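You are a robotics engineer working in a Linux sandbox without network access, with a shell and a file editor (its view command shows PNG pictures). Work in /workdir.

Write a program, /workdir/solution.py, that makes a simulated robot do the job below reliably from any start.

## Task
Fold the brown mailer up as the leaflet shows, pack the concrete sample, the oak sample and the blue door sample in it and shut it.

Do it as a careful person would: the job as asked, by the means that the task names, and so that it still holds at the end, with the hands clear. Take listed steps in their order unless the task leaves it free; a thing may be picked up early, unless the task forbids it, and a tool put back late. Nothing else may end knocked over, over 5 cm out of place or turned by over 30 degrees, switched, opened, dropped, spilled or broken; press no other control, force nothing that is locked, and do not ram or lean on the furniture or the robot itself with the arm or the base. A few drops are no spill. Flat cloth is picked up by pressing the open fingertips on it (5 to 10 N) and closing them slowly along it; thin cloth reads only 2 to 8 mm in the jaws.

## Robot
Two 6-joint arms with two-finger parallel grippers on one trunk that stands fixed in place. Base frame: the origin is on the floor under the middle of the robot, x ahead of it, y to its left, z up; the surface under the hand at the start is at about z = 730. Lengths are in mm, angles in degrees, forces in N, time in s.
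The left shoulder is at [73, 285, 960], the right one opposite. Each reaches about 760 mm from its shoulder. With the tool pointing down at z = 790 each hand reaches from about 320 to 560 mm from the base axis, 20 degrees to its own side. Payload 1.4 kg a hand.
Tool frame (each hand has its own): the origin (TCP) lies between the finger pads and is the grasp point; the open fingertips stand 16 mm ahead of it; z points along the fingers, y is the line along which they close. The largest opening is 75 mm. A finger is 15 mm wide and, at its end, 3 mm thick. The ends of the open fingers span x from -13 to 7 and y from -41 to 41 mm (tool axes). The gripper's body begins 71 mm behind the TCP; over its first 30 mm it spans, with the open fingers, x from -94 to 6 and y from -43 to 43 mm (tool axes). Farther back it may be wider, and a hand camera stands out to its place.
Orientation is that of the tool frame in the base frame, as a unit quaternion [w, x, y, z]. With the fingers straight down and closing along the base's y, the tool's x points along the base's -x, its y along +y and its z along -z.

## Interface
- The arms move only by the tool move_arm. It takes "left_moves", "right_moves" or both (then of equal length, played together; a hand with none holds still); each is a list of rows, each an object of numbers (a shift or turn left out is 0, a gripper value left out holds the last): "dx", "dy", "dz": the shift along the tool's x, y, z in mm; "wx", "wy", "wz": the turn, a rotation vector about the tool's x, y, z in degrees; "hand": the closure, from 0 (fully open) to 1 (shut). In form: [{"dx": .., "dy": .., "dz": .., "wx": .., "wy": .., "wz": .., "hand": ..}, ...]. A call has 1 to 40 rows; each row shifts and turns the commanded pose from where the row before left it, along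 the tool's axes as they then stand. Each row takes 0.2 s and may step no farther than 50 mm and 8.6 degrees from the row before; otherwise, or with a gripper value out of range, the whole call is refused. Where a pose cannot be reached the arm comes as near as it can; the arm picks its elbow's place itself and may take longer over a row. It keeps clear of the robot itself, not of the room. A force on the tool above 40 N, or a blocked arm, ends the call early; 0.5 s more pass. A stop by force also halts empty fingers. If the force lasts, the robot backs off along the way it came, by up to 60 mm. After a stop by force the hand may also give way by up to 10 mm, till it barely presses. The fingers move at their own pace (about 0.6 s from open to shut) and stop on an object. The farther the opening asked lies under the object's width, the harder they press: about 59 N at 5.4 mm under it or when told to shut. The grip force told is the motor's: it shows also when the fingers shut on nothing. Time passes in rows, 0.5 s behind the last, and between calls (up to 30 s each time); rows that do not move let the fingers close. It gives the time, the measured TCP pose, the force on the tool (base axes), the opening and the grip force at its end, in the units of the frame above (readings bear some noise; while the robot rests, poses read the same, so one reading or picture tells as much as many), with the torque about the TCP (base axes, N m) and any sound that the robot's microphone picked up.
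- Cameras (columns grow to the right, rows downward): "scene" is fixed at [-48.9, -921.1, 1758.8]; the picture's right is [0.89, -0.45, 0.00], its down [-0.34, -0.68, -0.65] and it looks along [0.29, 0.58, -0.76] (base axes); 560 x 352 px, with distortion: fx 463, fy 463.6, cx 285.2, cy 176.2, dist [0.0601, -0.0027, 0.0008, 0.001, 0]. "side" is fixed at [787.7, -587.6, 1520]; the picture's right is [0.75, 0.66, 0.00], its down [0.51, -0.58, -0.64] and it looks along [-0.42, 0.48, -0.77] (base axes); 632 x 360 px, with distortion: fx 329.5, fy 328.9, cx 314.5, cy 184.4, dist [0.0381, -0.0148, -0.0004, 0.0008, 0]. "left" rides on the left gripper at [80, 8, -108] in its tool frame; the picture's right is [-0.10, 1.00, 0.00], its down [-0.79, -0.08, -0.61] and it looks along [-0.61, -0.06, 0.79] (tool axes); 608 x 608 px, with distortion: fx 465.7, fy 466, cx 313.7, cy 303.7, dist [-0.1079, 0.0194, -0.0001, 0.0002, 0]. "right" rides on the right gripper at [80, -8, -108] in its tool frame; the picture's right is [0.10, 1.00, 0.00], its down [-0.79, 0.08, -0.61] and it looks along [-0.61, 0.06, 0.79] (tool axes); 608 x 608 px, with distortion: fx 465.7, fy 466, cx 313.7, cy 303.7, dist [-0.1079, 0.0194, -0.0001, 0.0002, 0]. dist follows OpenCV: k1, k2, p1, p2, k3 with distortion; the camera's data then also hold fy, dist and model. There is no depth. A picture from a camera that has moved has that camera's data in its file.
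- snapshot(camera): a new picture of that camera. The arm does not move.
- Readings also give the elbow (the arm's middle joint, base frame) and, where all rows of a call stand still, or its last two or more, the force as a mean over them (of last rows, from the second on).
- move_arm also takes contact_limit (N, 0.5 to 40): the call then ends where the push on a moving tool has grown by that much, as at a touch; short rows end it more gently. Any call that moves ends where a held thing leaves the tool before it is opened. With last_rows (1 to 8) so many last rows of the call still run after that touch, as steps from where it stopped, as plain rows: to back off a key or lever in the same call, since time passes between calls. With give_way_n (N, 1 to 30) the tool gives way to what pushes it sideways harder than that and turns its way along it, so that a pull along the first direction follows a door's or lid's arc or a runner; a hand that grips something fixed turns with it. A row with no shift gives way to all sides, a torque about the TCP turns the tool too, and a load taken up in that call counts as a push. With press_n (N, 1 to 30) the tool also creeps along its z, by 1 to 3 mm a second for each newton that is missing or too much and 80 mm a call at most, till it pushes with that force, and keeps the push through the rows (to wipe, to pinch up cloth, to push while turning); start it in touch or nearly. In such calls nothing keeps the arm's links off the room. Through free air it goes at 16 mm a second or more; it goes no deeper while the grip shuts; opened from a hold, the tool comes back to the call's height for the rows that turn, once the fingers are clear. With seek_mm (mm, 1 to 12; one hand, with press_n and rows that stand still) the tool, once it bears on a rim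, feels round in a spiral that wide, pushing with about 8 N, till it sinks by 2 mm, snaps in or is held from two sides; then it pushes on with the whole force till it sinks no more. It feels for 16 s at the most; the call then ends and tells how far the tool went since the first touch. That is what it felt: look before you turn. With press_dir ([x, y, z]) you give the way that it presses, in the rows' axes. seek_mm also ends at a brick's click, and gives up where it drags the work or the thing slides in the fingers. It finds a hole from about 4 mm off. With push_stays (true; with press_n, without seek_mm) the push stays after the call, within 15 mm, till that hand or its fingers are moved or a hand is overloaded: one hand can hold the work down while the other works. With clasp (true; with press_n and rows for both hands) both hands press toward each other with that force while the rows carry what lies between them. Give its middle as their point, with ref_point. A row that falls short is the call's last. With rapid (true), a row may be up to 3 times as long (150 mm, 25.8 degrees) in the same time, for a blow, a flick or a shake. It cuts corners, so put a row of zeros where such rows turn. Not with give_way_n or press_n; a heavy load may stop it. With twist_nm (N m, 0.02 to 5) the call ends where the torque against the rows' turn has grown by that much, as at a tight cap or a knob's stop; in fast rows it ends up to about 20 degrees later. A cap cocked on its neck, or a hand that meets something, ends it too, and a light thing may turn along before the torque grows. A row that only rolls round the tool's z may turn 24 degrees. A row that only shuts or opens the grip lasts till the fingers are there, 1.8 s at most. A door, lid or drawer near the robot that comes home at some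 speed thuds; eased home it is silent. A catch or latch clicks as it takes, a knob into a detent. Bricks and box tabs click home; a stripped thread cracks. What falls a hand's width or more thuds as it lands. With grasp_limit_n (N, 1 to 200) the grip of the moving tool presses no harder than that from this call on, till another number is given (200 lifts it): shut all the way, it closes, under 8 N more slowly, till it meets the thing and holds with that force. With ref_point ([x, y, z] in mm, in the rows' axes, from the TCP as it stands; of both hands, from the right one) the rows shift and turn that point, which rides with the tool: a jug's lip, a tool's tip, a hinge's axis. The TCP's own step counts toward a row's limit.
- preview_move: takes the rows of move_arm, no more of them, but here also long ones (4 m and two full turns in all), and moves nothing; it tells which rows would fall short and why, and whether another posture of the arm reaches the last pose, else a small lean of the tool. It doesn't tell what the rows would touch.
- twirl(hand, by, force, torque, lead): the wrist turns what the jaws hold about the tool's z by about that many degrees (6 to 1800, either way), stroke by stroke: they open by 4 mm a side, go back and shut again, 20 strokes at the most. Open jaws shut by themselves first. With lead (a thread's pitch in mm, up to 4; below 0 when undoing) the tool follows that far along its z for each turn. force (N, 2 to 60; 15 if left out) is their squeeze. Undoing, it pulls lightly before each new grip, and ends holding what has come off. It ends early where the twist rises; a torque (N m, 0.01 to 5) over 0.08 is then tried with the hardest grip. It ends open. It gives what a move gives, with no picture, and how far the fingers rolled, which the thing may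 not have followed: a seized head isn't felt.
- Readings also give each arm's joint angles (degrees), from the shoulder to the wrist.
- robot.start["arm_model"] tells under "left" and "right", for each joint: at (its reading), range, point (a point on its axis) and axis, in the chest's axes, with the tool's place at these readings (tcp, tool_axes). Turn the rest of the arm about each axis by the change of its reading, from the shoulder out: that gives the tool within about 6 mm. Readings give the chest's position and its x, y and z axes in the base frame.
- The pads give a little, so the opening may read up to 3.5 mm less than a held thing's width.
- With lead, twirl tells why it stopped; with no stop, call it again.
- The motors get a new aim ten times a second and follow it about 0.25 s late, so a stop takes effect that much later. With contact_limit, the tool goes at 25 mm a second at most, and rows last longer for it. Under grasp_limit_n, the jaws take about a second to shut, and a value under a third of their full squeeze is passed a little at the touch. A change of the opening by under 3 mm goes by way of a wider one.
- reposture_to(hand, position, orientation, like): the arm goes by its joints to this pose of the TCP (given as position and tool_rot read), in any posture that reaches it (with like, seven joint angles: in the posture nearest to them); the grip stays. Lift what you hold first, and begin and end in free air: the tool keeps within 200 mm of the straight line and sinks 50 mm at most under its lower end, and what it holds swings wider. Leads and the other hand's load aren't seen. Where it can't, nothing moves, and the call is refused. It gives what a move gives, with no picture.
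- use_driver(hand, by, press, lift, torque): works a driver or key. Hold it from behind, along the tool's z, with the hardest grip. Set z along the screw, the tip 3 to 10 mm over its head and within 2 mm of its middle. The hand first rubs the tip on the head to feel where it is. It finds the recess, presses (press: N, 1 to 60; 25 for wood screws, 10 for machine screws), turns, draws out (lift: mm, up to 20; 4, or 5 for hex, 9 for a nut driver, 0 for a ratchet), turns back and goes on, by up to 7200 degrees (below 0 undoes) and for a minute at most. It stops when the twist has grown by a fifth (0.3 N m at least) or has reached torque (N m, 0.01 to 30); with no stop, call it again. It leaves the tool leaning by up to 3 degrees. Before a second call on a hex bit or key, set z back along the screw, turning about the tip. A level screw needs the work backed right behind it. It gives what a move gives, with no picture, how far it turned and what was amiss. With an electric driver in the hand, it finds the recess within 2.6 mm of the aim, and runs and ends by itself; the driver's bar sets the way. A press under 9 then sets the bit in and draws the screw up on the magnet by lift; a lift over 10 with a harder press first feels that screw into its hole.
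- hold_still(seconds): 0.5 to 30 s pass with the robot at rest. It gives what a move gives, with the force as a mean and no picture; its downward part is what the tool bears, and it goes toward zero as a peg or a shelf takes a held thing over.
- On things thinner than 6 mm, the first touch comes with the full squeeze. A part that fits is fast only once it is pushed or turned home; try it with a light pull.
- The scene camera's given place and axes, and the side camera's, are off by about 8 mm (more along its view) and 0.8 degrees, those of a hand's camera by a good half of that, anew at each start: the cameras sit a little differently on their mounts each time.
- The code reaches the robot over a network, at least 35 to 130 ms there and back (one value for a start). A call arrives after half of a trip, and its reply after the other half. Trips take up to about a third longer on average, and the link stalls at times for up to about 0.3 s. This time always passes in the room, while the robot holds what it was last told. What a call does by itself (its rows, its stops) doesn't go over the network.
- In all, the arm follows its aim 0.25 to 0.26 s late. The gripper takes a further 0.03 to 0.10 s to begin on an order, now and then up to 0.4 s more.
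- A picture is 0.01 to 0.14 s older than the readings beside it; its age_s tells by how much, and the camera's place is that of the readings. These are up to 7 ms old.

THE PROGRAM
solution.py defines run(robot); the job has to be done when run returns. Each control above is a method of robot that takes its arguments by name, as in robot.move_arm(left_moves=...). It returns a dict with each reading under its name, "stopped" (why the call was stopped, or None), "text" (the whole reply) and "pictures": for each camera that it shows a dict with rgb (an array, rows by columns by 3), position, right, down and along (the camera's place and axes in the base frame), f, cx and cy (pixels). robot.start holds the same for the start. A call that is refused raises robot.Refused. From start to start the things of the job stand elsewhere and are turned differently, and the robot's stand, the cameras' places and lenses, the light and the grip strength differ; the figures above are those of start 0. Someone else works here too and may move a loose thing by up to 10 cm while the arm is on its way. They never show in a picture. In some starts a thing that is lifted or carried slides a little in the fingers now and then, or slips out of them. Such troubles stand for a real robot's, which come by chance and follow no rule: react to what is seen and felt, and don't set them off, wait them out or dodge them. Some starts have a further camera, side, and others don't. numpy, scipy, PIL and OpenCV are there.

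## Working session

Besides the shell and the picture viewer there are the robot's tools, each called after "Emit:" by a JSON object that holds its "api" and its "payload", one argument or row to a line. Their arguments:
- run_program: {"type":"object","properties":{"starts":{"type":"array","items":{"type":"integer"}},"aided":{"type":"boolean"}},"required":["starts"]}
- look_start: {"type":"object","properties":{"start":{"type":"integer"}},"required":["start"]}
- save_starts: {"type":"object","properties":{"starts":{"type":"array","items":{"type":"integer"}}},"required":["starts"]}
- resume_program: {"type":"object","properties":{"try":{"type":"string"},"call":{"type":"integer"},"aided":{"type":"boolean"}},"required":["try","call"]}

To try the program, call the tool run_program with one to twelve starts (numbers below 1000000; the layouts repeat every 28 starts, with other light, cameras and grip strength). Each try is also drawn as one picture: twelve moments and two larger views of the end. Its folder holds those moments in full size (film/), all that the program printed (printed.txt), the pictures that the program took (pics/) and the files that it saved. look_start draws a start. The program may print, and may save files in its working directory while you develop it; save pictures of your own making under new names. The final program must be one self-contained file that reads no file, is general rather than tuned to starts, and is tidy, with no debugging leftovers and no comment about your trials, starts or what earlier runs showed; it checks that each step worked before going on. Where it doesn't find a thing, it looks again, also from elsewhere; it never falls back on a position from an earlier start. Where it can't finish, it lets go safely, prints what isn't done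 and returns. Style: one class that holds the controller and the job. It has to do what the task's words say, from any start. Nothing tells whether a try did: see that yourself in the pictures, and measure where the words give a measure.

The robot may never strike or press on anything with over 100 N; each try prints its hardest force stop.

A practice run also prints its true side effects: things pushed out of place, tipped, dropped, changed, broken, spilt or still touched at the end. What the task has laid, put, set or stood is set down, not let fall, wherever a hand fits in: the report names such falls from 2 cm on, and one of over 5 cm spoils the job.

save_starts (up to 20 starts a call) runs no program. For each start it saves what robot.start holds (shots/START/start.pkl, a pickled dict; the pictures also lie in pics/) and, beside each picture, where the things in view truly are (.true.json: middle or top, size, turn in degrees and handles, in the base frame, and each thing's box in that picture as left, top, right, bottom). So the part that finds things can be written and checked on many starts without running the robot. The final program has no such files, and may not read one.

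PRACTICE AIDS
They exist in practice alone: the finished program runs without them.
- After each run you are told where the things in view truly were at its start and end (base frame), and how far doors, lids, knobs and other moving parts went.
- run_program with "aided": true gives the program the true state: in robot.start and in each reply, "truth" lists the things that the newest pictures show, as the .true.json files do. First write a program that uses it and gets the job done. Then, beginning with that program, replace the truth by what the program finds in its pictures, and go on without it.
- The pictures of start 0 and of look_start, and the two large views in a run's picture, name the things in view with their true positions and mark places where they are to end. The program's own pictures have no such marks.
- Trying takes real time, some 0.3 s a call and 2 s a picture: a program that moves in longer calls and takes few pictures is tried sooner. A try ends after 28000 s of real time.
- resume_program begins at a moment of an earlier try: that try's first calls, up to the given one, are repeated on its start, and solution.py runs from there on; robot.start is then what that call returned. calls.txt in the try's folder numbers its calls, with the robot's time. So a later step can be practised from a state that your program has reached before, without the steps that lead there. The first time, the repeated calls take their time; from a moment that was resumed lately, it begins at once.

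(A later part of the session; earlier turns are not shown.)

```bash
cd /workdir/dev && ls && wc -l core.py model.py see.py plan.py ctl.py job.py && for f in core model see plan ctl job; do cp $f.py ${f}_v10.py; done; python build.py final; wc /workdir/solution.py; awk 'length>120' /workdir/solution.py | wc -l
```

```text
base.py
build.py
c.py
c2.py
cal1.py
cal2.py
cal3.py
core.py
core_v4.py
core_v7.py
core_v8.py
core_v9.py
ctl.py
ctl_v2.py
ctl_v3.py
ctl_v4.py
ctl_v6.py
ctl_v7.py
ctl_v8.py
ctl_v9.py
devx.py
dry.py
dry20.py
e1.py
e2.py
e3.py
e4.py
e5.py
e6.py
e7.py
e8.py
e9.py
ed.py
ev.py
ev2.py
final_a.py
final_b.py
final_c.py
flat.py
g_back.npy
g_ear1.npy
g_ear2.npy
g_flat.npy
g_side1.npy
g_side1R.npy
g_side2.npy
geo.py
job.py
job_v1.py
job_v2.py
job_v3.py
job_v4.py
job_v5.py
job_v6.py
job_v7.py
job_v8.py
job_v9.py
k1.py
k2.py
kin.py
lay.py
lk.py
mc.py
model.py
model_v8.py
model_v9.py
mont.py
mt.py
o1.py
off.py
old
ops.pkl
opt20.py
p1.py
p2.py
p3.py
p4.py
plan.py
plan_v2.py
plan_v3.py
plan_v4.py
plan_v7.py
plan_v8.py
plan_v9.py
s0.txt
s1.txt
see.py
see_v2.py
see_v3.py
see_v8.py
see_v9.py
st20.py
st20_0.pkl
st20_1.pkl
st21.py
vis.py
why.py
x.py
x_drag.py
x_drop.py
x_front.py
   219 core.py
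   120 model.py
   277 see.py
   112 plan.py
   410 ctl.py
   832 job.py
  1970 total
 1944 12199 99524 /workdir/solution.py
0
```

```bash
cd /workdir/dev && cat job.py
```

```text
    # ---- steps that are checked
    def achieve(self, what, done, step, hoped=None, tries=3):
        """Do a step and look at the box, till the step is seen to be done."""
        for _ in range(tries):
            if done():
                return
            self.log("STEP", what)  # dev
            try:
                step()
            except Setback as trouble:
                print(f"While I tried to {what}: {trouble}")
                self.withdraw()
            self.look(hoped)
        if not done():
            raise Setback(f"I could not {what}")

    def withdraw(self):
        """Let go of the card and back both hands out."""
        self.empty_hand()
        for hand in HANDS:
            if self.tip_pose(hand)[0][2] < TABLE + 290:
                with suppress(Setback):
                    self.let_go(hand, max(self.opening[hand], 12.0))

    def box_at(self, pose):
        off = self.box - pose
        return np.linalg.norm(off[:2]) < 16 and abs(wrap(off[2])) < 5

    def bring_to(self, station):
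        move, hoped, tries = (self.carry, {"front": 86}, 4) if self.folds["front"] > 55 else (self.slide_blank, {}, 12)
        goal = self.station(station)
        self.achieve("move the mailer", lambda: self.box_at(goal), lambda: move(goal), hoped, tries)

    # ---- strokes in the box's frame
    def at(self, point, lean, push=NO_PUSH, pad=NO_PUSH):
        turn, shift = box_frame(self.box)
        tool = turn @ leaning(*lean)
        return turn @ point + shift - tool @ pad, tool, turn @ push

    def upright(self, hand, point):
        """An orientation that reaches a point well: leaning outward the farther away it is."""
        out = point[:2] - self.arms[hand]["point"][0][:2]
        tilt = np.radians(np.clip((np.linalg.norm(out) - 435) / 4.4, 0, 50))
        return tool_axes([*(unit(out) * np.sin(tilt)), -np.cos(tilt)], [*-out, 0])

    def press_on(self, poses, force, above=60.0):
        """Put shut fingertips on places and press."""
        for hand, pose in poses.items():
            self.fly(hand, backed(pose, above), SHUT)
        self.play({hand: self.tip_path(hand, [backed(pose, 10)])
                   + self.tip_path(hand, [backed(pose, 0), (*pose[:2], -force * EZ)], 6)
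                   for hand, pose in poses.items()})

    def hold(self, hand, xy, lean, above=60.0):
        pose = self.at([*xy, CARD + 2], lean)
        if self.solve(hand, pose)[1] > 3:
            pose = pose[0], self.upright(hand, pose[0])
        self.press_on({hand: pose}, 22.0, above)

    def drag(self, tracks, force):
        """Press fingertips on a thing and slide it along their tracks of places and orientations."""
        self.press_on({hand: track[0] for hand, track in tracks.items()}, force)
        paths = {}
        for hand, track in tracks.items():
            track = [*track, (track[-1][0] + 6 * unit(track[-1][0] - track[-2][0] + 1e-6), track[-1][1])]
            way = [(b, tool, force * (0.5 * unit(b - a + 1e-6) - EZ)) for (a, _), (b, tool) in zip(track, track[1:])]
            paths[hand] = self.tip_path(hand, way + [(*track[-1], -force * EZ)], 40)
        self.play(paths)
        self.lift_off(tracks, 50)

    def follow(self, hand, knots, step=12.0):
        """Carry the shut fingertips over places on panels: (panel, place, crease angles, lean)."""
        self.stroke(hand, [self.at(face_point(*knot), knot[3]) for knot in knots], SHUT, step)

    # ---- moving the mailer
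    def slide_blank(self, goal):
        """Slide the flat blank's middle to its place, then turn it there, as far as the hands reach in one go.

        The fingertips creep over the card, so they go farther than the blank is to."""
        def path(shift, spin, count):
            way = zip(np.linspace(start, start + shift, count), np.linspace(0, spin, count) + self.box[2])
            return [np.r_[(middle - rot(EZ, heading) @ BLANK_MIDDLE)[:2], heading] for middle, heading in way]

        start, end = (box_frame(pose)[0] @ BLANK_MIDDLE + box_frame(pose)[1] for pose in (self.box, goal))
        spin = wrap(goal[2] - self.box[2]) * (np.linalg.norm(end - start) < 45)
        count = int(max(np.linalg.norm(end - start) / 10, abs(spin) / 2.2)) + 3
        poses = path(1.08 * (end - start), 1.4 * spin + np.clip(spin, -2, 2), count)
        tracks = np.array([PRESS_SPOTS @ turn.T + shift for turn, shift in map(box_frame, poses)])
        ease = {}
        for hand in HANDS:
            reach = np.linalg.norm(tracks[..., :2] - self.arms[hand]["point"][0][:2], axis=2)
            ease[hand] = np.minimum.accumulate(np.minimum(np.minimum(550 - reach, reach - 240), tracks[..., 0] - 335))
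        apart = tracks[:, :, None, :2] - tracks[:, None, :, :2]
        both = np.minimum(np.minimum(ease["left"][:, :, None], ease["right"][:, None]),
                          np.minimum.accumulate(np.minimum(apart[..., 1] - 110, np.linalg.norm(apart, axis=3) - 190)))
        steps = int((both.max((1, 2)) > 0).sum())
        if steps >= 3:
            spots = dict(zip(HANDS, np.unravel_index(both[steps - 1].argmax(), both.shape[1:])))
        else:
            hand, steps = max(HANDS, key=lambda hand: SIGN[hand] * start[1]), count
            off_middle = np.linalg.norm(PRESS_SPOTS - BLANK_MIDDLE, axis=1)
            spots = {hand: np.argmax(5 * np.minimum(ease[hand][-1], 0) - off_middle)}
        self.log("slide", self.box, steps, count, [PRESS_SPOTS[i] for i in spots.values()])  # dev
        self.drag({hand: [(point, self.upright(hand, point)) for point in tracks[:steps, spot]]
                   for hand, spot in spots.items()}, 12)
        self.box = path(end - start, spin, count)[steps - 1]

    def carry(self, goal):
        """Draw the box toward a pose by its front wall, gripped the way round in which the wrist rolls the farthest."""
        def pose(box, y):
            (turn, shift), (wall, foot) = box_frame(box), panel_frames(dict(front=87))["front"]
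            tip = turn @ (wall @ [-104, 28 * y, HINGE_Z] + foot) + shift
            return tip, turn @ tool_axes(wall @ rot(EZ, -22 * y) @ EX, y * EY), NO_PUSH

        def reach(y):
            return len(list(takewhile(lambda box: self.ease("right", backed(pose(box, y), 75)) > 2, boxes)))

        start = np.r_[self.box[:2], goal[2] + wrap(self.box[2] - goal[2])]
        knots = [start, *(box for box in self.site["passes"] if start[2] < box[2] < goal[2]), goal]
        boxes = [box for a, b in zip(knots, knots[1:]) for box in np.linspace(a, b, 12)]
        y = max((-1, 1), key=reach)
        boxes = boxes[:reach(y) or None]
        self.fly("right", backed(pose(start, y), 75), 49.0)
        self.stroke("right", [pose(start, y)], step=20)
        self.stroke("right", [pose(start, y)], SHUT)
        self.stroke("right", [raised(pose(box, y), 1.5) for box in boxes] + [pose(boxes[-1], y)] * 2, step=15)
        self.box = boxes[-1]
        self.stroke("right", [pose(self.box, y)], 49.0)
        self.lift_off(["right"])

    # ---- folding the tray
    def peel(self, hand, hinge, outward, length, start, top, camera, force, sideways=0.0):
        """Raise a flap by the friction of one open finger's pad against its edge, and ease it back.

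        The second finger stays low and keeps the panel behind the crease down. The other hand holds the blank
        and pushes back. After a slip, the finger bears harder on the table."""
        hinge, outward, holder = np.array([*hinge, 2.0]), np.array([*outward, 0.0]), OTHER[hand]
        held, weight = self.tip_pose(holder)[:2], self.push[holder]
        start = np.clip(start, 0, 25)
        lower = np.clip(length * np.sin(np.radians(start)) - 1, 0, 8)

        def pose(angle, push, beyond=0.0, above=0.0, up=0.0):
            radial = outward * np.cos(np.radians(angle)) + EZ * np.sin(np.radians(angle))
            tilt = np.degrees(np.arcsin((max(lower, 5) + 2 - 0.88 * length * radial[2]) / OPEN))
            lean = (*(-tilt * outward + sideways * cross(EZ, outward))[:2], camera)
            tool = leaning(*lean)
            pad = np.array([2 - np.clip(30 * tool[2, 0], -4.5, 4.5), OPEN / 2 * np.sign(tool[:, 1] @ outward), -lower])
            return self.at(hinge + (length + beyond) * radial + above * EZ, lean, up * EZ - push * radial, pad)

        def braced(way, step):
            paths = {hand: [], holder: []}
            for knot in way:
                path, before = self.tip_path(hand, [knot], step), self.aim[holder]
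                after = self.tip_path(holder, [(*held, weight - 0.4 * knot[2] * [1, 1, 0])])[-1]
                paths[hand] += path
                paths[holder] += list(np.linspace(before, after, len(path) + 1)[1:])
            self.play(paths)

        def slipped():
            short = self.tip_pose(hand)[0] - self.tip_at(hand, self.joints(hand))[0]
            return short @ box_frame(self.box)[0] @ outward > 14

        down = min(4.0 + 3 * self.slips, 10) if start < 5 else 0.0
        arc = [pose(angle, force, up=2) for angle in np.linspace(start, top, 6)[1:]]
        self.fly(hand, pose(start, 0, 10, 50), OPEN)
        self.stroke(hand, [pose(start, 0, 5, 7)], step=25)
        braced([pose(start, 0, 4, -1), pose(start, 0, 4, -1.5, -down), pose(start, force / 2, 0, -1.5, -down),
                pose(start, force, 0, -1.5, -down * 0.75)], 3)
        for part in (arc[:2], arc[2:]):
            if slipped():
                print("The finger slipped off a flap's edge.")
                self.slips += 1
                braced([pose(top / 4, 0, 3), pose(top / 2, 0, 3)], 6)
                break
            braced(part, 4)
        else:
            self.slips = 0
            braced([pose(top * 0.75, force * 0.8), pose(top / 2, force * 0.6), pose(top / 2, 0, 3)], 6)
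        self.stroke(hand, [pose(top / 2, 0, 14), pose(top / 2, 0, 20, 40)], step=20)
        self.lift_off([holder])

    def slip_under(self, hand, edge, outward, lean):
        """Bring the shut fingertips, just over the table, under a flap's raised edge."""
        edge, outward = np.array([*edge, -(TIP_CORNERS @ leaning(*lean).T)[:, 2].min()]), np.array([*outward, 0.0])
        self.fly(hand, self.at(edge + 16 * outward + 45 * EZ, lean), SHUT)
        self.stroke(hand, [self.at(edge + 14 * outward + 8 * EZ, lean)], step=20)
        self.stroke(hand, [self.at(edge + 8 * outward + EZ, lean), self.at(edge - 12 * outward + EZ, lean)], step=6)

    def peel_tuck(self):
        self.bring_to("flat")
        self.hold("left", (-10, 0), (40, 20, 270))
        self.peel("right", (254, 30), (1, 0), 65.7, self.folds["tuck"], 41, 270, 12)

    def peel_front(self):
        self.bring_to("flat")
        self.hold("right", (30, -45), (-40, 5, 255))
        self.peel("left", (-61.5, -45), (-1, 0), 72.8, self.folds["front"], 41, 270, 15, -22)

    def edge_height(self, side):
        return panel_point(side + " inner", [0, 252.9 * SIGN[side], 0], self.folds)[2]

    def peel_side(self, side):
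        self.bring_to("side edges")
        y, start = SIGN[side], np.degrees(np.arcsin(np.clip(self.edge_height(side) / 73.1, 0, 0.5)))
        self.hold(OTHER[side], (-25, -150 * y), (10, 10 * y, 180 - 20 * y))
        self.peel(side, (-26, 179.8 * y), (0, y), 73.1, start, 48, 180, 13, -14 * y)

    def raise_front(self):
        def knots(*rows):
            return [("front", (-121, -45), dict(front=angle), (lean, 5, 270)) for angle, lean in rows]

        self.achieve("lift the front wall's edge", lambda: self.folds["front"] > 11.5, self.peel_front,
                     {"front": 14}, 5)
        self.bring_to("flat")
        self.hold("right", (30, -45), (-40, 5, 255))
        self.slip_under("left", (-132, -45), (-1, 0), (48, 5, 270))
        self.follow("left", knots((30, 48), (50, 48), (70, 48), (90, 48), (110, 45), (125, 42), (140, 42), (148, 42)))
        self.stroke("left", [self.at(face_point(*knots((148, 42))[0]), (42, 5, 270), 10 * unit([1, 0, -1.4]))])
        self.wait(DWELL)
        self.follow("left", knots((125, 42), (105, 45), (85, 45), (60, 45)))
        self.lift_off(HANDS)

    def raise_back(self):
        """Lead the tuck flap up and over, which raises the lid and the back wall."""
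        def knots(*rows):
            return [("tuck", (298, -35), dict(back=back, lid=lid, tuck=tuck), lean) for back, lid, tuck, lean in rows]

        low, middle, high = (-42, 38, 245), (-32, 30, 250), (-20, 18, 255)
        self.bring_to("back wall")
        self.hold("left", *self.site["holding"], 45)
        self.slip_under("right", (317, -35), (1, 0), low)
        self.follow("right", knots((3, 3, 26, low), (22, 14, 25, low), (40, 16, 24, middle), (60, 17, 24, middle),
                                   *((angle, 17, 24, high) for angle in (78, 94, 108)),
                                   *((angle, 18, 24, high) for angle in (120, 135, 143))), 18)
        self.wait(DWELL)
        self.follow("right", knots((135, 12, 18, high), (120, 10, 17, high), (105, 8, 17, high), (95, 6, 17, high),
                                   (80, 3, 17, high), (64, 0, 17, middle)), 25)
        self.lift_off(["left"], 45)

    def fold_ear(self, side, wall, holding):
        ear, y = f"{side} {wall} ear", SIGN[side]
        self.bring_to(ear)
        self.hold(OTHER[side], (-5, -150 * y), holding)
        leans, place = EAR_LEANS[ear], (85.5, 146 * y) if wall == "back" else (-85.5, 142 * y)
        sweep = [(min(self.folds[ear], 0), self.folds[wall]), *EAR_SWEEP[1:]]
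        knots = [(ear, place, {ear: angle, wall: given}, lean) for (angle, given), lean in zip(sweep, leans)]
        ready = face_point(*knots[0], gap=9)
        self.fly(side, self.at(ready + [0, 45 * y, 30], leans[0]), SHUT)
        self.stroke(side, [self.at(ready + [0, 25 * y, 5], leans[0]), self.at(ready, leans[0])])
        self.follow(side, knots)
        self.wait(DWELL)
        self.follow(side, knots[-2:3:-1])
        self.stroke(side, [self.at(face_point(*knots[4], gap=12), leans[4])])
        self.lift_off(HANDS)

    def grip_ear(self, side):
        """Pinch a back ear, and with it stand the back wall upright and press the box down.

        The ear is held close to its wall, so that the press does not turn the wall past upright."""
        ear, wall = side + " back ear", self.folds["back"]

        def pose(angle, push=NO_PUSH):
            point = panel_point(ear, [103, 122 * SIGN[side], HINGE_Z], {"back": angle, ear: 90})
            return self.at(point, (angle - 39, 0, 180), push)

        self.fly(side, backed(pose(wall), 80), 52.0)
        self.stroke(side, [pose(wall)], step=20)
        self.stroke(side, [pose(wall)], SHUT)
        self.stroke(side, [pose(angle) for angle in np.linspace(wall, 86, 5)] + [pose(86, [2, 0, -21])])
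        self.folds = {**self.folds, "back": 87}

    def tip_lid_back(self, hand):
        """Bend the lid back a little, out of the hands' way, by a light push high on the tuck flap."""
        def pose(angle, gap=0.0):
            point = panel_point("tuck", [300, 45 * SIGN[hand], 6 + gap], dict(back=87, lid=angle, tuck=12))
< truncated lines 277-538 >
..., grasp_pose(self.samples[name], style))
        pose = grasp_pose(self.samples[name], style)
        self.stroke(self.picker, [raised(pose, 24)], step=25)
        self.stroke(self.picker, [pose], step=8, grasp_limit_n=200)
        self.stroke(self.picker, [pose], SHUT)
        if not self.holds_sample():
            raise Setback(f"the fingers missed the {name} sample")
        self.failed_grasps[name] = 0
        return pose

    def round_base(self, start, end):
        """Poses that lead from one toward another: if the arm has far to turn, by an arc round its base."""
        first, last = (self.solve(self.picker, pose)[0] for pose in (start, end))
        count = 2 * int(abs(last[0] - first[0]) / 55)
        return [start, *(self.tip_at(self.picker, q) for q in np.linspace(first, last, count + 2)[1:-1])]

    def transfer(self, name, style, goal, above):
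        """Pick a sample up and set it down at a pose, by way of poses above. If that fails, put it back."""
        pose = self.grasp(name, style)
        way = [*self.round_base(raised(pose, 40), above[0]), *above]
        try:
            self.stroke(self.picker, way, step=25, carrying=True)
            self.set_sample_down(goal)
        except Setback:
            here = self.tip_pose(self.picker)
            if self.holds_sample():
                nearest = np.argmin([np.linalg.norm((knot[0] - here[0])[:2]) for knot in way])
                clear = raised(here, max(way[nearest][0][2] - here[0][2], 0))
                self.stroke(self.picker, [clear, *way[nearest::-1]], step=25)
                self.set_sample_down(pose)
            elif self.locked and self.over_floor(here[0]):
                self.lost_over_box.add(name)
            raise

    def nudge(self, name):
        """Slide a sample with the fingertips to where the hand can grasp it.

        They press on its top. Far away they lean too much to hold there, so they draw it by a side."""
        place = self.samples[name]
        middle = np.array([*place[:2], TABLE])
        out = middle - self.arms[self.picker]["point"][0]
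        far = np.linalg.norm(out[:2]) > 605

        def promise(shift):
            clutter = self.clutter(name, place + shift / 2, (2, 2)) + self.clutter(name, place + shift, (6, 20))
            clutter += far * self.clutter(name, place - 45 * unit(shift), (-12, -12))
            away = np.linalg.norm((place + shift)[:2] - self.site["handy"])
            return min(self.best_style(place + shift, tilts=(0,))[0], 8) - clutter / 2 - away / 15

        bearings = place[2] + np.arange(0, 360, 90 if far else 30)
        shift = max((rot(EZ, bearing) @ [length, 0, 0] for length in (55, 110) for bearing in bearings), key=promise)
        if far:
            side = ((sample_corners(place) - middle) @ unit(shift)).max()
            points = middle + 4 * EZ + np.linspace(-22 * unit(shift), shift - 10 * unit(shift), 8) - side * unit(shift)
            tools = [rot(EZ, np.degrees(np.arctan2(out[1], out[0]))) @ leaning(x, 0, 270) for x in (25, 35, 45, 55)]
        else:
            points = middle + 18 * EZ + np.linspace(NO_PUSH, shift, 8) + 8 * unit(shift)
            tools = [self.upright(self.picker, middle),
                     *(leaning(-22, y * SIGN[self.picker], side) for y in (-20, 0) for side in (90, 270))]
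        tool = max(tools, key=lambda tool: min(6, *(self.ease(self.picker, (points[i], tool)) for i in (0, -1))))
        self.log("nudge", name, place, shift, [self.ease(self.picker, (points[i], tool)) for i in (0, -1)])  # dev
        self.drag({self.picker: [(point, tool) for point in points]}, 2.0 if far else 9.0)
        self.failed_grasps[name] = 0
        self.samples[name] = place + shift

    def set_aside(self, name):
        """Move a sample to a free spot, or else nearer to the hand. Tells whether it was moved."""
        ease, style = self.best_style(self.samples[name])
        if ease < 2 or self.hard_to_grasp(name):
            self.nudge(name)
            self.look()
            self.find_samples()
            return True
        spot = self.free_spot(name, style)
        self.log("aside", name, self.samples[name], round(ease), style, spot)  # dev
        if spot is None:
            return False
        goal = grasp_pose(spot, style)
        self.transfer(name, style, goal, [raised(goal, 40)])
        self.samples[name] = spot
        self.stroke(self.picker, [raised(goal, 30)], step=15)
        self.close_look(name, goal)
        return True

    def despite_trouble(self, what, step, tries):
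        """Repeat a step with the samples till it tells that it is done. After a setback, find them again."""
        for _ in range(tries):
            try:
                if step():
                    return
            except Setback as trouble:
                print(f"While I tried to {what}: {trouble}")
                self.empty_hand()
                if self.tip_pose(self.picker)[0][2] < TABLE + 90:
                    with suppress(Setback):
                        self.stroke(self.picker, [self.tip_pose(self.picker)], max(self.opening[self.picker], 52.0))
                        self.stroke(self.picker, [raised(self.tip_pose(self.picker), 100)], step=20)
                self.look()
                self.find_samples()
        raise Setback(f"I could not {what}")

    def clear_one(self):
        """Set aside one sample that lies in the blank's way or cannot be grasped for packing. Tells if none is left."""
        awkward = [name for name, place in self.samples.items()
                   if room_to_work(place, self.site) < -6 or self.packing_style(place)[0] < 3]
        return not any(map(self.set_aside, sorted(awkward, key=lambda name: -self.best_style(self.samples[name])[0])))

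    def pack_one(self):
        """Bring the first sample that can be moved into the box, or nearer to it. Tells if none is left."""
        self.bring_to("packing")
        for name, place in self.samples.items():
            ease, style = self.packing_style(place)
            if ease >= 1 and not self.hard_to_grasp(name):
                self.put_in(name, style)
                break
            if self.set_aside(name):
                break
        return not self.samples

    def put_in(self, name, style):
        if len(self.packed) == 2 and not self.lost_over_box:
            self.spread()
        (turn, shift), y = box_frame(self.box), SIGN[self.picker]
        low, high, goal = (grasp_pose([*(turn @ [*xy, 0] + shift)[:2], self.box[2]], (0, PACKING_LEAN, 0), TABLE + CARD)
                           for xy in (self.site["beside"], (-25, 225 * y), (0, SLOTS[len(self.packed)] * y)))
        self.transfer(name, style, goal, [raised(low, 45), raised(high, 112), raised(goal, 112)])
        self.packed.append(name)
        del self.samples[name]
        self.stroke(self.picker, [raised(goal, 30), raised(goal, 110)], step=20)
        self.keep_inside()  # dev
        self.look()

    def spread(self):
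        """Part the two samples in the box with the backs of the fingers."""
        pose = self.at([1, SLOTS[2] * SIGN[self.picker], 11], (PACKING_LEAN, 0, 180))
        self.fly(self.picker, raised(pose, 100), 7.5)
        self.stroke(self.picker, [raised(pose, 20), pose], step=15)
        self.glide(self.picker, [(pose, width) for width in (25, 35, 42, 47, 51)])
        self.stroke(self.picker, [pose], 37.0)
        self.stroke(self.picker, [raised(pose, 110)], step=25)
        self.look()

    def pack(self):
        self.bring_to("packing")
        self.find_samples()
        self.despite_trouble("pack the samples", self.pack_one, 16)
        self.keep_inside()  # dev
        self.mark("packed")  # dev

    # ---- shutting
    def tuck_grip(self, hand, lid, lean, back=0.0, behind=0.0, force=0.0):
        """The pose in which the jaws hold the tuck flap, with the lid and the flap at these angles from upright."""
        folds = dict(back=88, lid=lid + 2, tuck=lean - lid)
        point = panel_point("tuck", [290 + back, 64 * SIGN[hand], HINGE_Z - behind], folds)
        return self.at(point, (lean, 0, 180 - 90 * SIGN[hand]), -force * EZ)

    def grip_tuck(self, hand):
        """Pinch the tuck flap, which holds the lid and presses the box down."""
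        self.bring_to("packing")
        lid = self.lid_angle() - 90
        behind = 33 * np.sin(np.radians(26 - lid - self.folds["tuck"]))
        self.fly(hand, self.tuck_grip(hand, lid, 26, 55, behind), OPEN)
        self.stroke(hand, [self.tuck_grip(hand, lid, 26, 0, behind)], step=15)
        self.glide(hand, [(self.tuck_grip(hand, lid, 26), 14)], 4)
        self.stroke(hand, [self.tuck_grip(hand, lid, 26)], SHUT)
        self.stroke(hand, [self.tuck_grip(hand, lid, 26, force=6), self.tuck_grip(hand, -14, 26, force=8)])

    def fold_wing(self, side):
        self.grip_tuck(OTHER[side])
        y, wing = SIGN[side], side + " wing"
        knots = [(wing, (202, (92.5 + reach) * y), {"back": 88, "lid": -12, wing: angle}, (x, across * y, 180 + 60 * y))
                 for angle, reach, x, across in WING_SWEEP]
        ready = face_point(*knots[0], gap=18)
        self.fly(side, self.at(ready + [0, 40 * y, 20], knots[0][3]), SHUT)
        self.stroke(side, [self.at(ready, knots[0][3])])
        self.follow(side, knots)
        self.stroke(side, [self.at(face_point(*knots[-1]), knots[-1][3], 3 * EX)])
        self.follow(side, knots[-2:2:-1])
        self.lift_off([side])
        self.let_go(OTHER[side])

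    def bend_tuck(self):
        """Crease the tuck flap forward, and leave the lid leaning forward."""
        self.grip_tuck("left")
        self.stroke("left", [self.tuck_grip("left", -18, 50, force=3), self.tuck_grip("left", -26, 76)])
        self.wait(3)
        self.stroke("left", [self.tuck_grip("left", -12, 56, force=3), self.tuck_grip("left", 24, 78, force=5)])
        self.wait(2)
        self.stroke("left", [self.tuck_grip("left", 8, 62, force=2)])
        self.let_go("left")

    def lid_angle(self):
        return self.folds["back"] + self.folds["lid"]

    def ready_lid(self):
        for side in HANDS:
            wing = side + " wing"
            self.achieve(f"fold the {wing} in", lambda: self.folds[wing] > 70, lambda: self.fold_wing(side),
                         {wing: 88, "back": 88, "lid": -6, "tuck": 25})
        self.achieve("bend the tuck flap", lambda: self.folds["tuck"] > 38 and self.lid_angle() > 90, self.bend_tuck,
                     {"back": 90, "lid": 8, "tuck": 49})

    def lid_lean(self, lean=0.0):
        return lean, 0, 180 + 90 * SIGN[self.picker]

    def clasp_lid(self, lid, tuck, reach, lean, slack, along=0.0, down=0.0):
        """The pose in which one fingertip lies on the tuck flap while the other trails over the lid."""
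        folds = dict(back=89, lid=lid, tuck=tuck)
        across, normal = rot(EY, -lean) @ EX, panel_frames(folds)["lid"][0][:, 2]
        touch, crease = panel_point("tuck", [254 + reach, 0, 0], folds), panel_point("lid", [254, 0, 0], folds)
        span = crease - touch
        opening = min(max((span @ normal + slack) / (across @ normal), span @ across + slack), OPEN)
        return self.at(touch + across * opening / 2 + 3 * EX, self.lid_lean(lean), [along, 0, -down]), opening

    def shut_lid(self):
        """Steer the tuck flap inside the front wall and press the lid down, while the picker backs the box up."""
        def behind(gap):
            lean = (-10, 62 * SIGN[hand], 180)
            return self.at(face_point("back", (82, -28 * SIGN[hand]), dict(back=90), lean, gap), lean)

        def on_lid(lid, push=NO_PUSH):
            return self.at(panel_point("lid", [192, 0, 0], dict(back=89, lid=lid)) - 39 * EX, self.lid_lean(), push)

        if self.lid_angle() < 115:
            self.ready_lid()
        self.bring_to("packing")
        hand, lid, tuck = OTHER[self.picker], self.lid_angle() - 89, self.folds["tuck"]
        self.fly(self.picker, raised(behind(25), 40), SHUT)
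        self.stroke(self.picker, [behind(12), behind(-2)], step=6)
        start, opening = self.clasp_lid(lid, tuck, 44, 26, 25)
        self.fly(hand, raised(start, 35), opening)
        self.stroke(hand, [raised(start, 8), start])
        self.steer(hand, [*(self.clasp_lid(*row) for row in LID_SWEEP if row[0] > min(lid, 50)),
                          (on_lid(83, [-4, 0, -6]), OPEN), (on_lid(91, [-6, 0, -12]), OPEN)])
        self.stroke(hand, [on_lid(91, -12 * EZ)], step=6)
        self.wait(DWELL)
        self.stroke(hand, [on_lid(88), raised(on_lid(90), 60)])
        self.lift_off([self.picker])

    def press_lid(self):
        """Press the lid home near its front edge, and feel how far above its seat it stays."""
        hand = OTHER[self.picker]
        *arc, pose = (self.at(panel_point("lid", [235, 0, 0], dict(back=90, lid=lid)), self.lid_lean())
                      for lid in np.linspace(self.lid_angle() - 97, 90, 4))
        self.fly(hand, raised(arc[0], 40), SHUT)
        self.stroke(hand, [*arc, pose, (*pose[:2], -(12 if np.isinf(self.lid_gap) else 22) * EZ)], step=6)
        self.wait(DWELL)
        self.stroke(hand, [(*pose[:2], -3 * EZ)])
        self.lid_gap = self.height_over(hand, pose)
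        self.log("gap", self.lid_gap)  # dev
        self.lift_off([hand])

    def lid_down(self):
        return self.lid_angle() > 166

    def tucked(self):
        """Whether the lid is so low, and its flap bent so far, that the flap must stand inside the front wall."""
        return self.lid_down() or (self.lid_angle() > 150 and self.folds["tuck"] > 94)

    def close_lid(self):
        self.achieve("bring the lid down", self.tucked, self.shut_lid, {"back": 89, "lid": 90, "tuck": 88})
        self.press_lid()

    def shut(self):
        self.ready_lid()
        self.mark("bent")  # dev
        self.achieve("shut the lid", lambda: self.lid_down() and self.lid_gap < 5, self.close_lid,
                     {"lid": 90, "tuck": 88})

    # ---- the job
    def prepare(self):
        for hand in HANDS:
            self.synchronise(hand, self.joints(hand))
        self.park()
        self.find_blank()
        self.take_sights((-85, -45, 0, 45, 85))
        self.mark("sighted")  # dev
        self.survey()
        self.despite_trouble("move the samples out of the blank's way", self.clear_one, 12)
        self.look()
        self.mark("cleared")  # dev

    def work(self):
        stages = [(self.prepare, None), (self.fold_tray, "folding the mailer"), (self.pack, "packing the samples"),
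                  (self.shut, "shutting the mailer")]
        for index, (stage, _) in enumerate(stages):
            try:
                stage()
            except Setback as reason:
                print(f"Stopped: {reason}. Not done: {', '.join(name for _, name in stages[index:] if name)}.")
                self.withdraw()
                with suppress(Setback):
                    self.park()
                return
        print("The mailer is folded, packed and shut.")
```

```bash
cd /workdir/dev && sed -n 272,420p job.py
```

```text
    def tip_lid_back(self, hand):
        """Bend the lid back a little, out of the hands' way, by a light push high on the tuck flap."""
        def pose(angle, gap=0.0):
            point = panel_point("tuck", [300, 45 * SIGN[hand], 6 + gap], dict(back=87, lid=angle, tuck=12))
            return self.at(point, (50, -40 * SIGN[hand], 180))

        self.fly(hand, pose(12, 45), SHUT)
        self.stroke(hand, [pose(12), pose(-10), pose(-26)])
        self.wait(2)
        self.stroke(hand, [pose(-10), pose(0, 45)], step=20)

    def fork(self, side, outer, top, inner, reach, force, x, lean, tilt, outside):
        """The pose in which the leading finger's tip lies on an inner wall while the other finger trails outside."""
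        y = SIGN[side]
        lean = (lean, -y * tilt, 180)
        folds = {side + " outer": outer, side + " top": top, side + " inner": inner}
        touch = face_point(side + " inner", (x, (183.3 + reach) * y), folds, lean, gap=-1.0)
        across = leaning(*lean)[:, 1]
        opening = max(outside - touch[1] * y, 0) / across[1]
        push = force * panel_frames(folds)[side + " inner"][0][:, 2]
        return self.at(touch + across * y * opening / 2, lean, push), opening

    def astride(self, side, z, force=0.0):
        return self.at([10, 99.5 * SIGN[side], z], (40, 0, 180), -force * EZ)

    def straddle(self, side):
        self.fly(side, backed(self.astride(side, 22), 105), 40.0)
        self.stroke(side, [self.astride(side, 22)], step=20)

    def brace(self, side):
        """Pinch a side wall that the fingers straddle, and press it down."""
        self.stroke(side, [self.astride(side, 21)] * 5, SHUT, grasp_limit_n=22)
        self.stroke(side, [self.astride(side, 20, 16)])

    def lock(self, side, clicks):
        """Squeeze a rolled wall, then draw it down with an easy grip. Tells whether its tabs were heard to click in."""
        for height in (26, 23, 20, 20, 18, 18):
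            self.stroke(side, [self.astride(side, max(height, 22))], step=6)
            self.stroke(side, [self.astride(side, max(height, 22))], SHUT, grasp_limit_n=200)
            self.stroke(side, [self.astride(side, height - 6, 3)] * 4, SHUT, grasp_limit_n=5)
            self.stroke(side, [self.astride(side, height - 6)] * 4, 11.0)
            if self.clicks > clicks:
                return True
        return False

    def hold_box(self, hand, station):
        self.bring_to(station)
        if hand in self.locked:
            self.straddle(hand)
            self.brace(hand)
        else:
            self.grip_ear(hand)

    def steady_for(self, side):
        """Hold the box by its other side, with the lid bent back, where there is room to roll this side."""
        holder = OTHER[side]
        upright = {"back": 87, "lid": -5, holder + " back ear": 88}
        self.hold_box(holder, "second side" if holder in self.locked else "lid")
        if self.folds["lid"] > -3:
            self.tip_lid_back(side)
        self.look(upright, [side])
        if holder not in self.locked and not self.box_at(self.station("first side")):
            self.let_go(holder)
            self.look({"back": 78})
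            self.hold_box(holder, "first side")
            self.look(upright, [side])

    def rolled(self, side):
        return self.folds[side + " outer"] > 78 and self.folds[side + " top"] + self.folds[side + " inner"] > 150

    def roll_side(self, side):
        """Raise a side wall, roll it over the ears and lock it, while the other hand holds the box."""
        if not self.rolled(side):
            if self.folds[side + " top"] + self.folds[side + " inner"] > 70:
                raise Setback("the wall has sprung half open")
            self.loosen_side(side, 9.0)
        y, holder, clicks = SIGN[side], OTHER[side], self.clicks
        self.steady_for(side)
        if self.rolled(side):
            self.straddle(side)
        else:
            self.slip_under(side, (0, 252 * y), (0, y), (20, -48 * y, 180))
            self.steer(side, [self.fork(side, *row) for row in ROLL_SWEEP])
        if not self.lock(side, clicks):
            self.let_go(side, OPEN)
            raise Setback("its tabs did not click in")
        self.locked.add(side)
        self.brace(side)
        self.let_go(holder)
        self.let_go(side)

    def loosen_side(self, side, height):
        self.achieve(f"lift the {side} side's edge", lambda: self.edge_height(side) > height,
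                     lambda: self.peel_side(side), {side + " inner": 12}, 4)

    def fold_tray(self):
        self.bring_to("flat")
        self.take_sights((-60, 0, 60))
        self.note_backdrop()
        self.mark("flat")  # dev
        self.achieve("lift the tuck flap's edge", lambda: self.folds["tuck"] > 11.5, self.peel_tuck, {"tuck": 15}, 5)
        self.achieve("raise the front wall", lambda: self.folds["front"] > 60, self.raise_front,
                     {"front": 85, "left front ear": -12, "right front ear": -12})
        self.mark("front")  # dev
        self.achieve("raise the back wall", lambda: self.folds["back"] > 60, self.raise_back, {"back": 78, "lid": 11})
        self.mark("walls")  # dev
        for side, wall, holding in EARS:
            ear = f"{side} {wall} ear"
            self.achieve(f"fold the {ear} in", lambda: self.folds[ear] > 60,
                         lambda: self.fold_ear(side, wall, holding),
                         {ear: 88, wall: 72, **({"left front ear": 72} if ear == "left back ear" else {})})
        self.mark("ears")  # dev
        for side in HANDS:
            with suppress(Setback):
                self.loosen_side(side, 13.5)
        self.mark("peeled")  # dev
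        for side in (OTHER[self.picker], self.picker):
            self.achieve(f"roll the {side} side wall", lambda: side in self.locked and self.rolled(side),
                         lambda: self.roll_side(side), {**TRAY, **SIDE_WALL[side]})
            self.mark(side)  # dev

    # ---- the samples
    def over_floor(self, points):
        turn, shift = box_frame(self.box)
        return (np.abs((points[..., :2] - shift[:2]) @ turn[:2, :2]) < (58, 95)).all(-1)

    def find_samples(self):
        """Find the samples that are not packed yet, and chart where the mat is free."""
        reach = np.linalg.norm(MAP - self.arms[self.picker]["point"][0][:2], axis=2)
        in_tray = self.over_floor(MAP) & bool(self.locked)
        allowed = (reach < 730) & ((MAP[..., 0] > 150) | (MAP[..., 1] < -500)) & (MAP[..., 1] < 470) & ~in_tray
        trust = allowed * np.where(self.occupied, 0.65, 1.0)
        names, last = [name for name in SAMPLE_COLOURS if name not in self.packed], self.samples
        cams = [self.view_from("right", view) for view in (*self.site["views"], LOOKOUTS["right"])]
        for count, view in enumerate(BENCH_VIEWS, 1):
            cams.append(self.view_from("left", view))
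            if count < 4:
                continue
            found = {name: search_sample(cams, SAMPLE_COLOURS[name], (self.box, self.folds), trust) for name in names}
            self.keep_samples(cams, found)  # dev
            if all(places and places[0][1] > 0.6 for places in found.values()):
                break
        seen = {name: places[0][0] for name, places in found.items() if places and places[0][1] > 0.45}
        for name in found.keys() - seen.keys():
            if name in self.lost_over_box:
                print(f"The {name} sample slipped out over the box and is not on the table, so it lies in the box.")
                self.packed.append(name)
            elif name not in last or all(np.linalg.norm((place - last[name])[:2]) > 70 for place in seen.values()):
```

```bash
cd /workdir/dev && sed -n 420,545p job.py
```

```text
            elif name not in last or all(np.linalg.norm((place - last[name])[:2]) > 70 for place in seen.values()):
                raise Setback(f"the {name} sample is not in sight")
            else:
                print(f"Another sample has come to lie on the {name} one.")
        self.samples = {name: seen.get(name, last.get(name)) for name in names if name not in self.packed}
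        self.lost_over_box &= set(self.packed)
        self.free = np.max([chart(cam, cam["mat"]) for cam in cams], 0) > 0.5
        for place in self.samples.values():
            self.free |= footprint(place, (12, 12))

    def survey(self):
        """Find the samples, and choose a site where only they and the blank lie."""
        for self.site, _ in product(SITES, range(3)):
            self.find_samples()
            outlines = np.split(cells(placed(OUTLINES, self.box, self.folds)), OUTLINE_ENDS)
            outlines += [cells(sample_corners(place)[:4]) for place in self.samples.values()]
            others = ~self.free & (grow(paint(MAP.shape[:2], outlines), 4) == 0)
            centre, radius = self.site["swept"][0]
            needed = (np.linalg.norm(MAP - centre, axis=2) < radius - 25) & (MAP - centre > (-110, -50)).all(2)
            self.log("survey", (needed & others).sum())  # dev
            if (needed & others).sum() < 30:
                self.occupied = others
                return
            self.look()
        raise Setback("other things stand where both hands could fold the mailer")

    def clutter(self, name, place, grown):
        """How many of the map's cells round a place for a sample are taken by other things."""
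        taken = ~self.free & ~footprint(self.samples[name], (20, 20))
        for other in self.samples.keys() - {name}:
            taken |= footprint(self.samples[other], (0, 0))
        return int(taken[footprint(place, grown)].sum())

    def hard_to_grasp(self, name):
        return self.failed_grasps[name] > 1 or self.clutter(name, self.samples[name], (-20, 12)) > 2

    def grasp_ease(self, pose, packing=False):
        """The least ease on the way to a grasp.

        The hand must also stay clear of what stands beyond the samples and, for packing, of the open box."""
        way = pose, raised(pose, 50), backed(pose, 55), backed(pose, 90)
        swept = np.vstack([hand_balls(*knot[:2]) for knot in way])
        x, y, z, radius = swept.T
        room = (np.max([380 - x, max(pose[0][1] + 85, 280) - y, z - 955], 0) - radius).min()
        if packing or self.locked:
            room = min(room, gaps(swept, balls(placed(COVER, self.station("packing"), OPEN_BOX), 0)).min())
        return min(room, *(self.ease(self.picker, knot) for knot in way))

    def best_style(self, place, tilts=(0, -9, 9)):
        """The way to grasp a sample that leaves the arm the most ease, and that ease."""
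        best = (-np.inf, None)
        for tilt, lean, end in product(tilts, (PACKING_LEAN, 14, 0, 42), (0, 180)):
            best = max(best, (self.grasp_ease(grasp_pose(place, (end, lean, tilt))), (end, lean, tilt)))
            if best[0] > 8:
                break
        return best

    def packing_style(self, place):
        styles = (0, PACKING_LEAN, 0), (180, PACKING_LEAN, 0)
        return max((self.grasp_ease(grasp_pose(place, style), packing=True), style) for style in styles)

    def free_spot(self, name, style):
        """A free place beside the work from which a sample can go into the box.

        For one that lies in the blank's way, a place to grasp it anew at will do, or any place beside the work."""
        def first_fit(spots, margins, style, packable=True):
            return next((spot for spot in spots if self.clutter(name, spot, margins) < 3
                         and self.grasp_ease(grasp_pose(spot, style)) > 3
                         and (not packable or self.packing_style(spot)[0] > 6)), None)

        site, base = self.site, self.arms[self.picker]["point"][0]
        urgent = room_to_work(self.samples[name], site) < -6 and not self.locked
        xs, ys, roomy = site["parking"]
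        spots = [np.array([x, y, np.degrees(np.arctan2(y - base[1], x - base[0])) - style[0]])
                 for x in xs for y in ys]
        beside = [spot for spot in spots if room_to_work(spot, site) > 4]
        beside.sort(key=lambda spot: room_to_work(spot, site) + 0.2 * spot[0] + 60 * (spot[0] not in roomy))
        spot = first_fit(beside, (12, 26), style)
        if spot is None and (urgent or self.locked):
            spot = first_fit(beside, (4, 18), style)
        if spot is None and urgent and first_fit(beside, (6, 20), (style[0], PACKING_LEAN, 0)) is not None:
            spots.sort(key=lambda spot: np.linalg.norm(spot[:2] - site["handy"]))
            spot = first_fit(spots, (12, 26), style)
        return first_fit(beside, (4, 18), style, False) if spot is None and urgent else spot

    def close_look(self, name, pose):
        """Measure a sample from just behind the pose that grasps it."""
        self.fly(self.picker, backed(pose, 90), 69.0)
        cam, before = self.view(self.picker), self.samples[name]
        self.samples[name], shows = fit_sample([cam], SAMPLE_COLOURS[name], (self.box, self.folds), before)
        self.log_sample(name, shows, cam)  # dev
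        if shows < 0.45 or np.linalg.norm((self.samples[name] - before)[:2]) > 25:
            raise Setback(f"the {name} sample is not where it was")

    def holds_sample(self):
        return self.opening[self.picker] == SHUT and 40 < self.now[self.picker + "_grip_width"] < 54

    def set_sample_down(self, pose):
        self.stroke(self.picker, [raised(pose, 12)], step=20, carrying=True)
        self.stroke(self.picker, [pose, (*pose[:2], -2 * EZ)], step=5, carrying=True)
        if not self.holds_sample():
            raise Setback("the sample slipped out")
        if self.height_over(self.picker, pose) > (25 if self.lost_over_box else 9):
            raise Setback("the sample rests on something")
        self.stroke(self.picker, [pose] * 2, 52.0)

    def empty_hand(self):
        """Lower a sample that is still held till it rests on something, and open the fingers round it."""
        if self.holds_sample():
            here = self.tip_pose(self.picker)
            lowest = raised(here, TABLE + 5 - here[0][2])
            with suppress(Setback):
                self.stroke(self.picker, [lowest], step=6, carrying=True, contact_limit=20)
            with suppress(Setback):
                self.stroke(self.picker, [self.tip_pose(self.picker)] * 2, 54.0)

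    def grasp(self, name, style):
        self.failed_grasps[name] += 1
        self.close_look(name, grasp_pose(self.samples[name], style))
        pose = grasp_pose(self.samples[name], style)
        self.stroke(self.picker, [raised(pose, 24)], step=25)
        self.stroke(self.picker, [pose], step=8, grasp_limit_n=200)
        self.stroke(self.picker, [pose], SHUT)
        if not self.holds_sample():
            raise Setback(f"the fingers missed the {name} sample")
        self.failed_grasps[name] = 0
```

```bash
cd /workdir/runs/089_start104 && grep -n -E "STEP|LOOK|slipped|STOP" log.txt | cut -c1-260 | head -40
```

```text
40:72 LOOK 3 [ 250.9 -350.5 -130.6] off [ 1.7  0.3 -0.4] n [6.1 8.3 3.2] 
48:93 LOOK 4 [ 252.2 -350.2 -130.4] off [ 2.8 -0.5 -0.6] n [0.2] 
56:113 LOOK 5 [ 252.  -350.2 -130.4] off [ 2.6 -0.4 -0.6] n [0.] 
99:204 STOP stopped in row 15 (right hand): the held thing left the tool; the commanded pose is now the measured one
105:214 LOOK 6 [ 250.6 -350.5 -130.7] off [ 1.5  0.5 -0.3] n [0.] 
130:276 LOOK 7 [ 250.9 -349.9 -130.6] off [ 2.2  0.7 -0.4] n [1.1] 
133:277 STEP move the mailer
140:295 LOOK 8 [ 384.  -227.8 -108.8] off [ 0.5 -0.8 -0.2] n [0.3] 
141:295 STEP move the mailer
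150:315 LOOK 9 [ 384.3 -163.  -106.6] off [ 0.4 -1.3 -0.4] n [0.3] 
172:350 STEP lift the tuck flap's edge
185:379 LOOK 10 [ 383.5 -164.7 -106.7] off [ 0.5 -0.4 -0.3] n [0.3] tuck=10+1
186:379 STEP lift the tuck flap's edge
199:408 LOOK 11 [ 383.8 -167.2 -106.6] off [ 1.2 -1.5 -0.4] n [0.3] tuck=16+1
200:408 STEP raise the front wall
201:408 STEP lift the front wall's edge
214:438 LOOK 12 [ 383.6 -167.6 -106.8] off [ 0.5 -0.5 -0.2] n [0.3] front=15-0
227:473 LOOK 13 [ 383.7 -167.5 -106.8] off [ 0.7 -0.5 -0.2] n [0.3] front=85+0 Rfe=-11-1 Lfe=-11-0
230:475 STEP raise the back wall
231:475 STEP move the mailer
239:491 LOOK 14 [ 483.1 -136.7 -101.8] off [ 0.3 -0.  -0.2] n [0.1] front=85+1
251:531 LOOK 15 [ 484.4 -129.4 -100.6] off [ 2.7  0.1 -0.4] n [0.1] front=85+2 back=78+1 Rw=-12+12 lid=11-3
254:533 STEP fold the right back ear in
255:533 STEP move the mailer
263:556 LOOK 16 [ 343.4 -216.   -19.8] off [-1.3 -0.5 -0.2] n [0.1] front=85-0 back=72+2 Rw=-12+12
275:596 LOOK 17 [ 344.  -216.4  -19.8] off [-2.  -0.3 -0.2] n [0.1] front=85-1 back=68+1 Rbe=90+4 Rw=-12+12
276:596 STEP fold the left front ear in
277:596 STEP move the mailer
285:610 LOOK 18 [ 355.7 -260.   -23.7] off [-1.2 -1.6 -0.3] n [0.1] front=85-0 back=68+1 Rbe=90+4 Rw=-12+12
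297:648 LOOK 19 [ 355.7 -259.8  -23.8] off [-1.1 -1.8 -0.2] n [0.2] front=76-0 Lfe=87+1 back=68+1 Rbe=90+4 Rw=-12+12
298:648 STEP fold the right front ear in
299:648 STEP move the mailer
307:662 LOOK 20 [ 385.6 -180.4   13.7] off [-2.9 -0.9 -0.7] n [0.1] front=86-0 back=68+1 Rbe=90+4 Rw=-12+12
319:698 LOOK 21 [ 385.6 -180.3   13.7] off [-2.9 -1.  -0.7] n [0.1] front=77-0 Rfe=86+1 back=68+1 Rbe=90+4 Rw=-12+12
320:698 STEP fold the left back ear in
321:698 STEP move the mailer
329:712 LOOK 22 [ 423.2 -185.4   24.7] off [-2.7 -0.5 -0.7] n [0.1] front=86-0 back=68+1 Rbe=90+4 Rw=-12+12
330:712 STEP move the mailer
338:730 LOOK 23 [ 494.2 -194.9   44.8] off [-2.3 -0.7  0.2] n [0.1] front=86-0 back=68+1 Rbe=90+4 Rw=-12+12
350:768 LOOK 24 [ 494.5 -195.7   44.7] off [-2.   0.1  0.3] n [0.1] front=81+0 Lfe=70+2 back=69+1 Rbe=90+4 Lbe=90+1 Rw=-12+12
```

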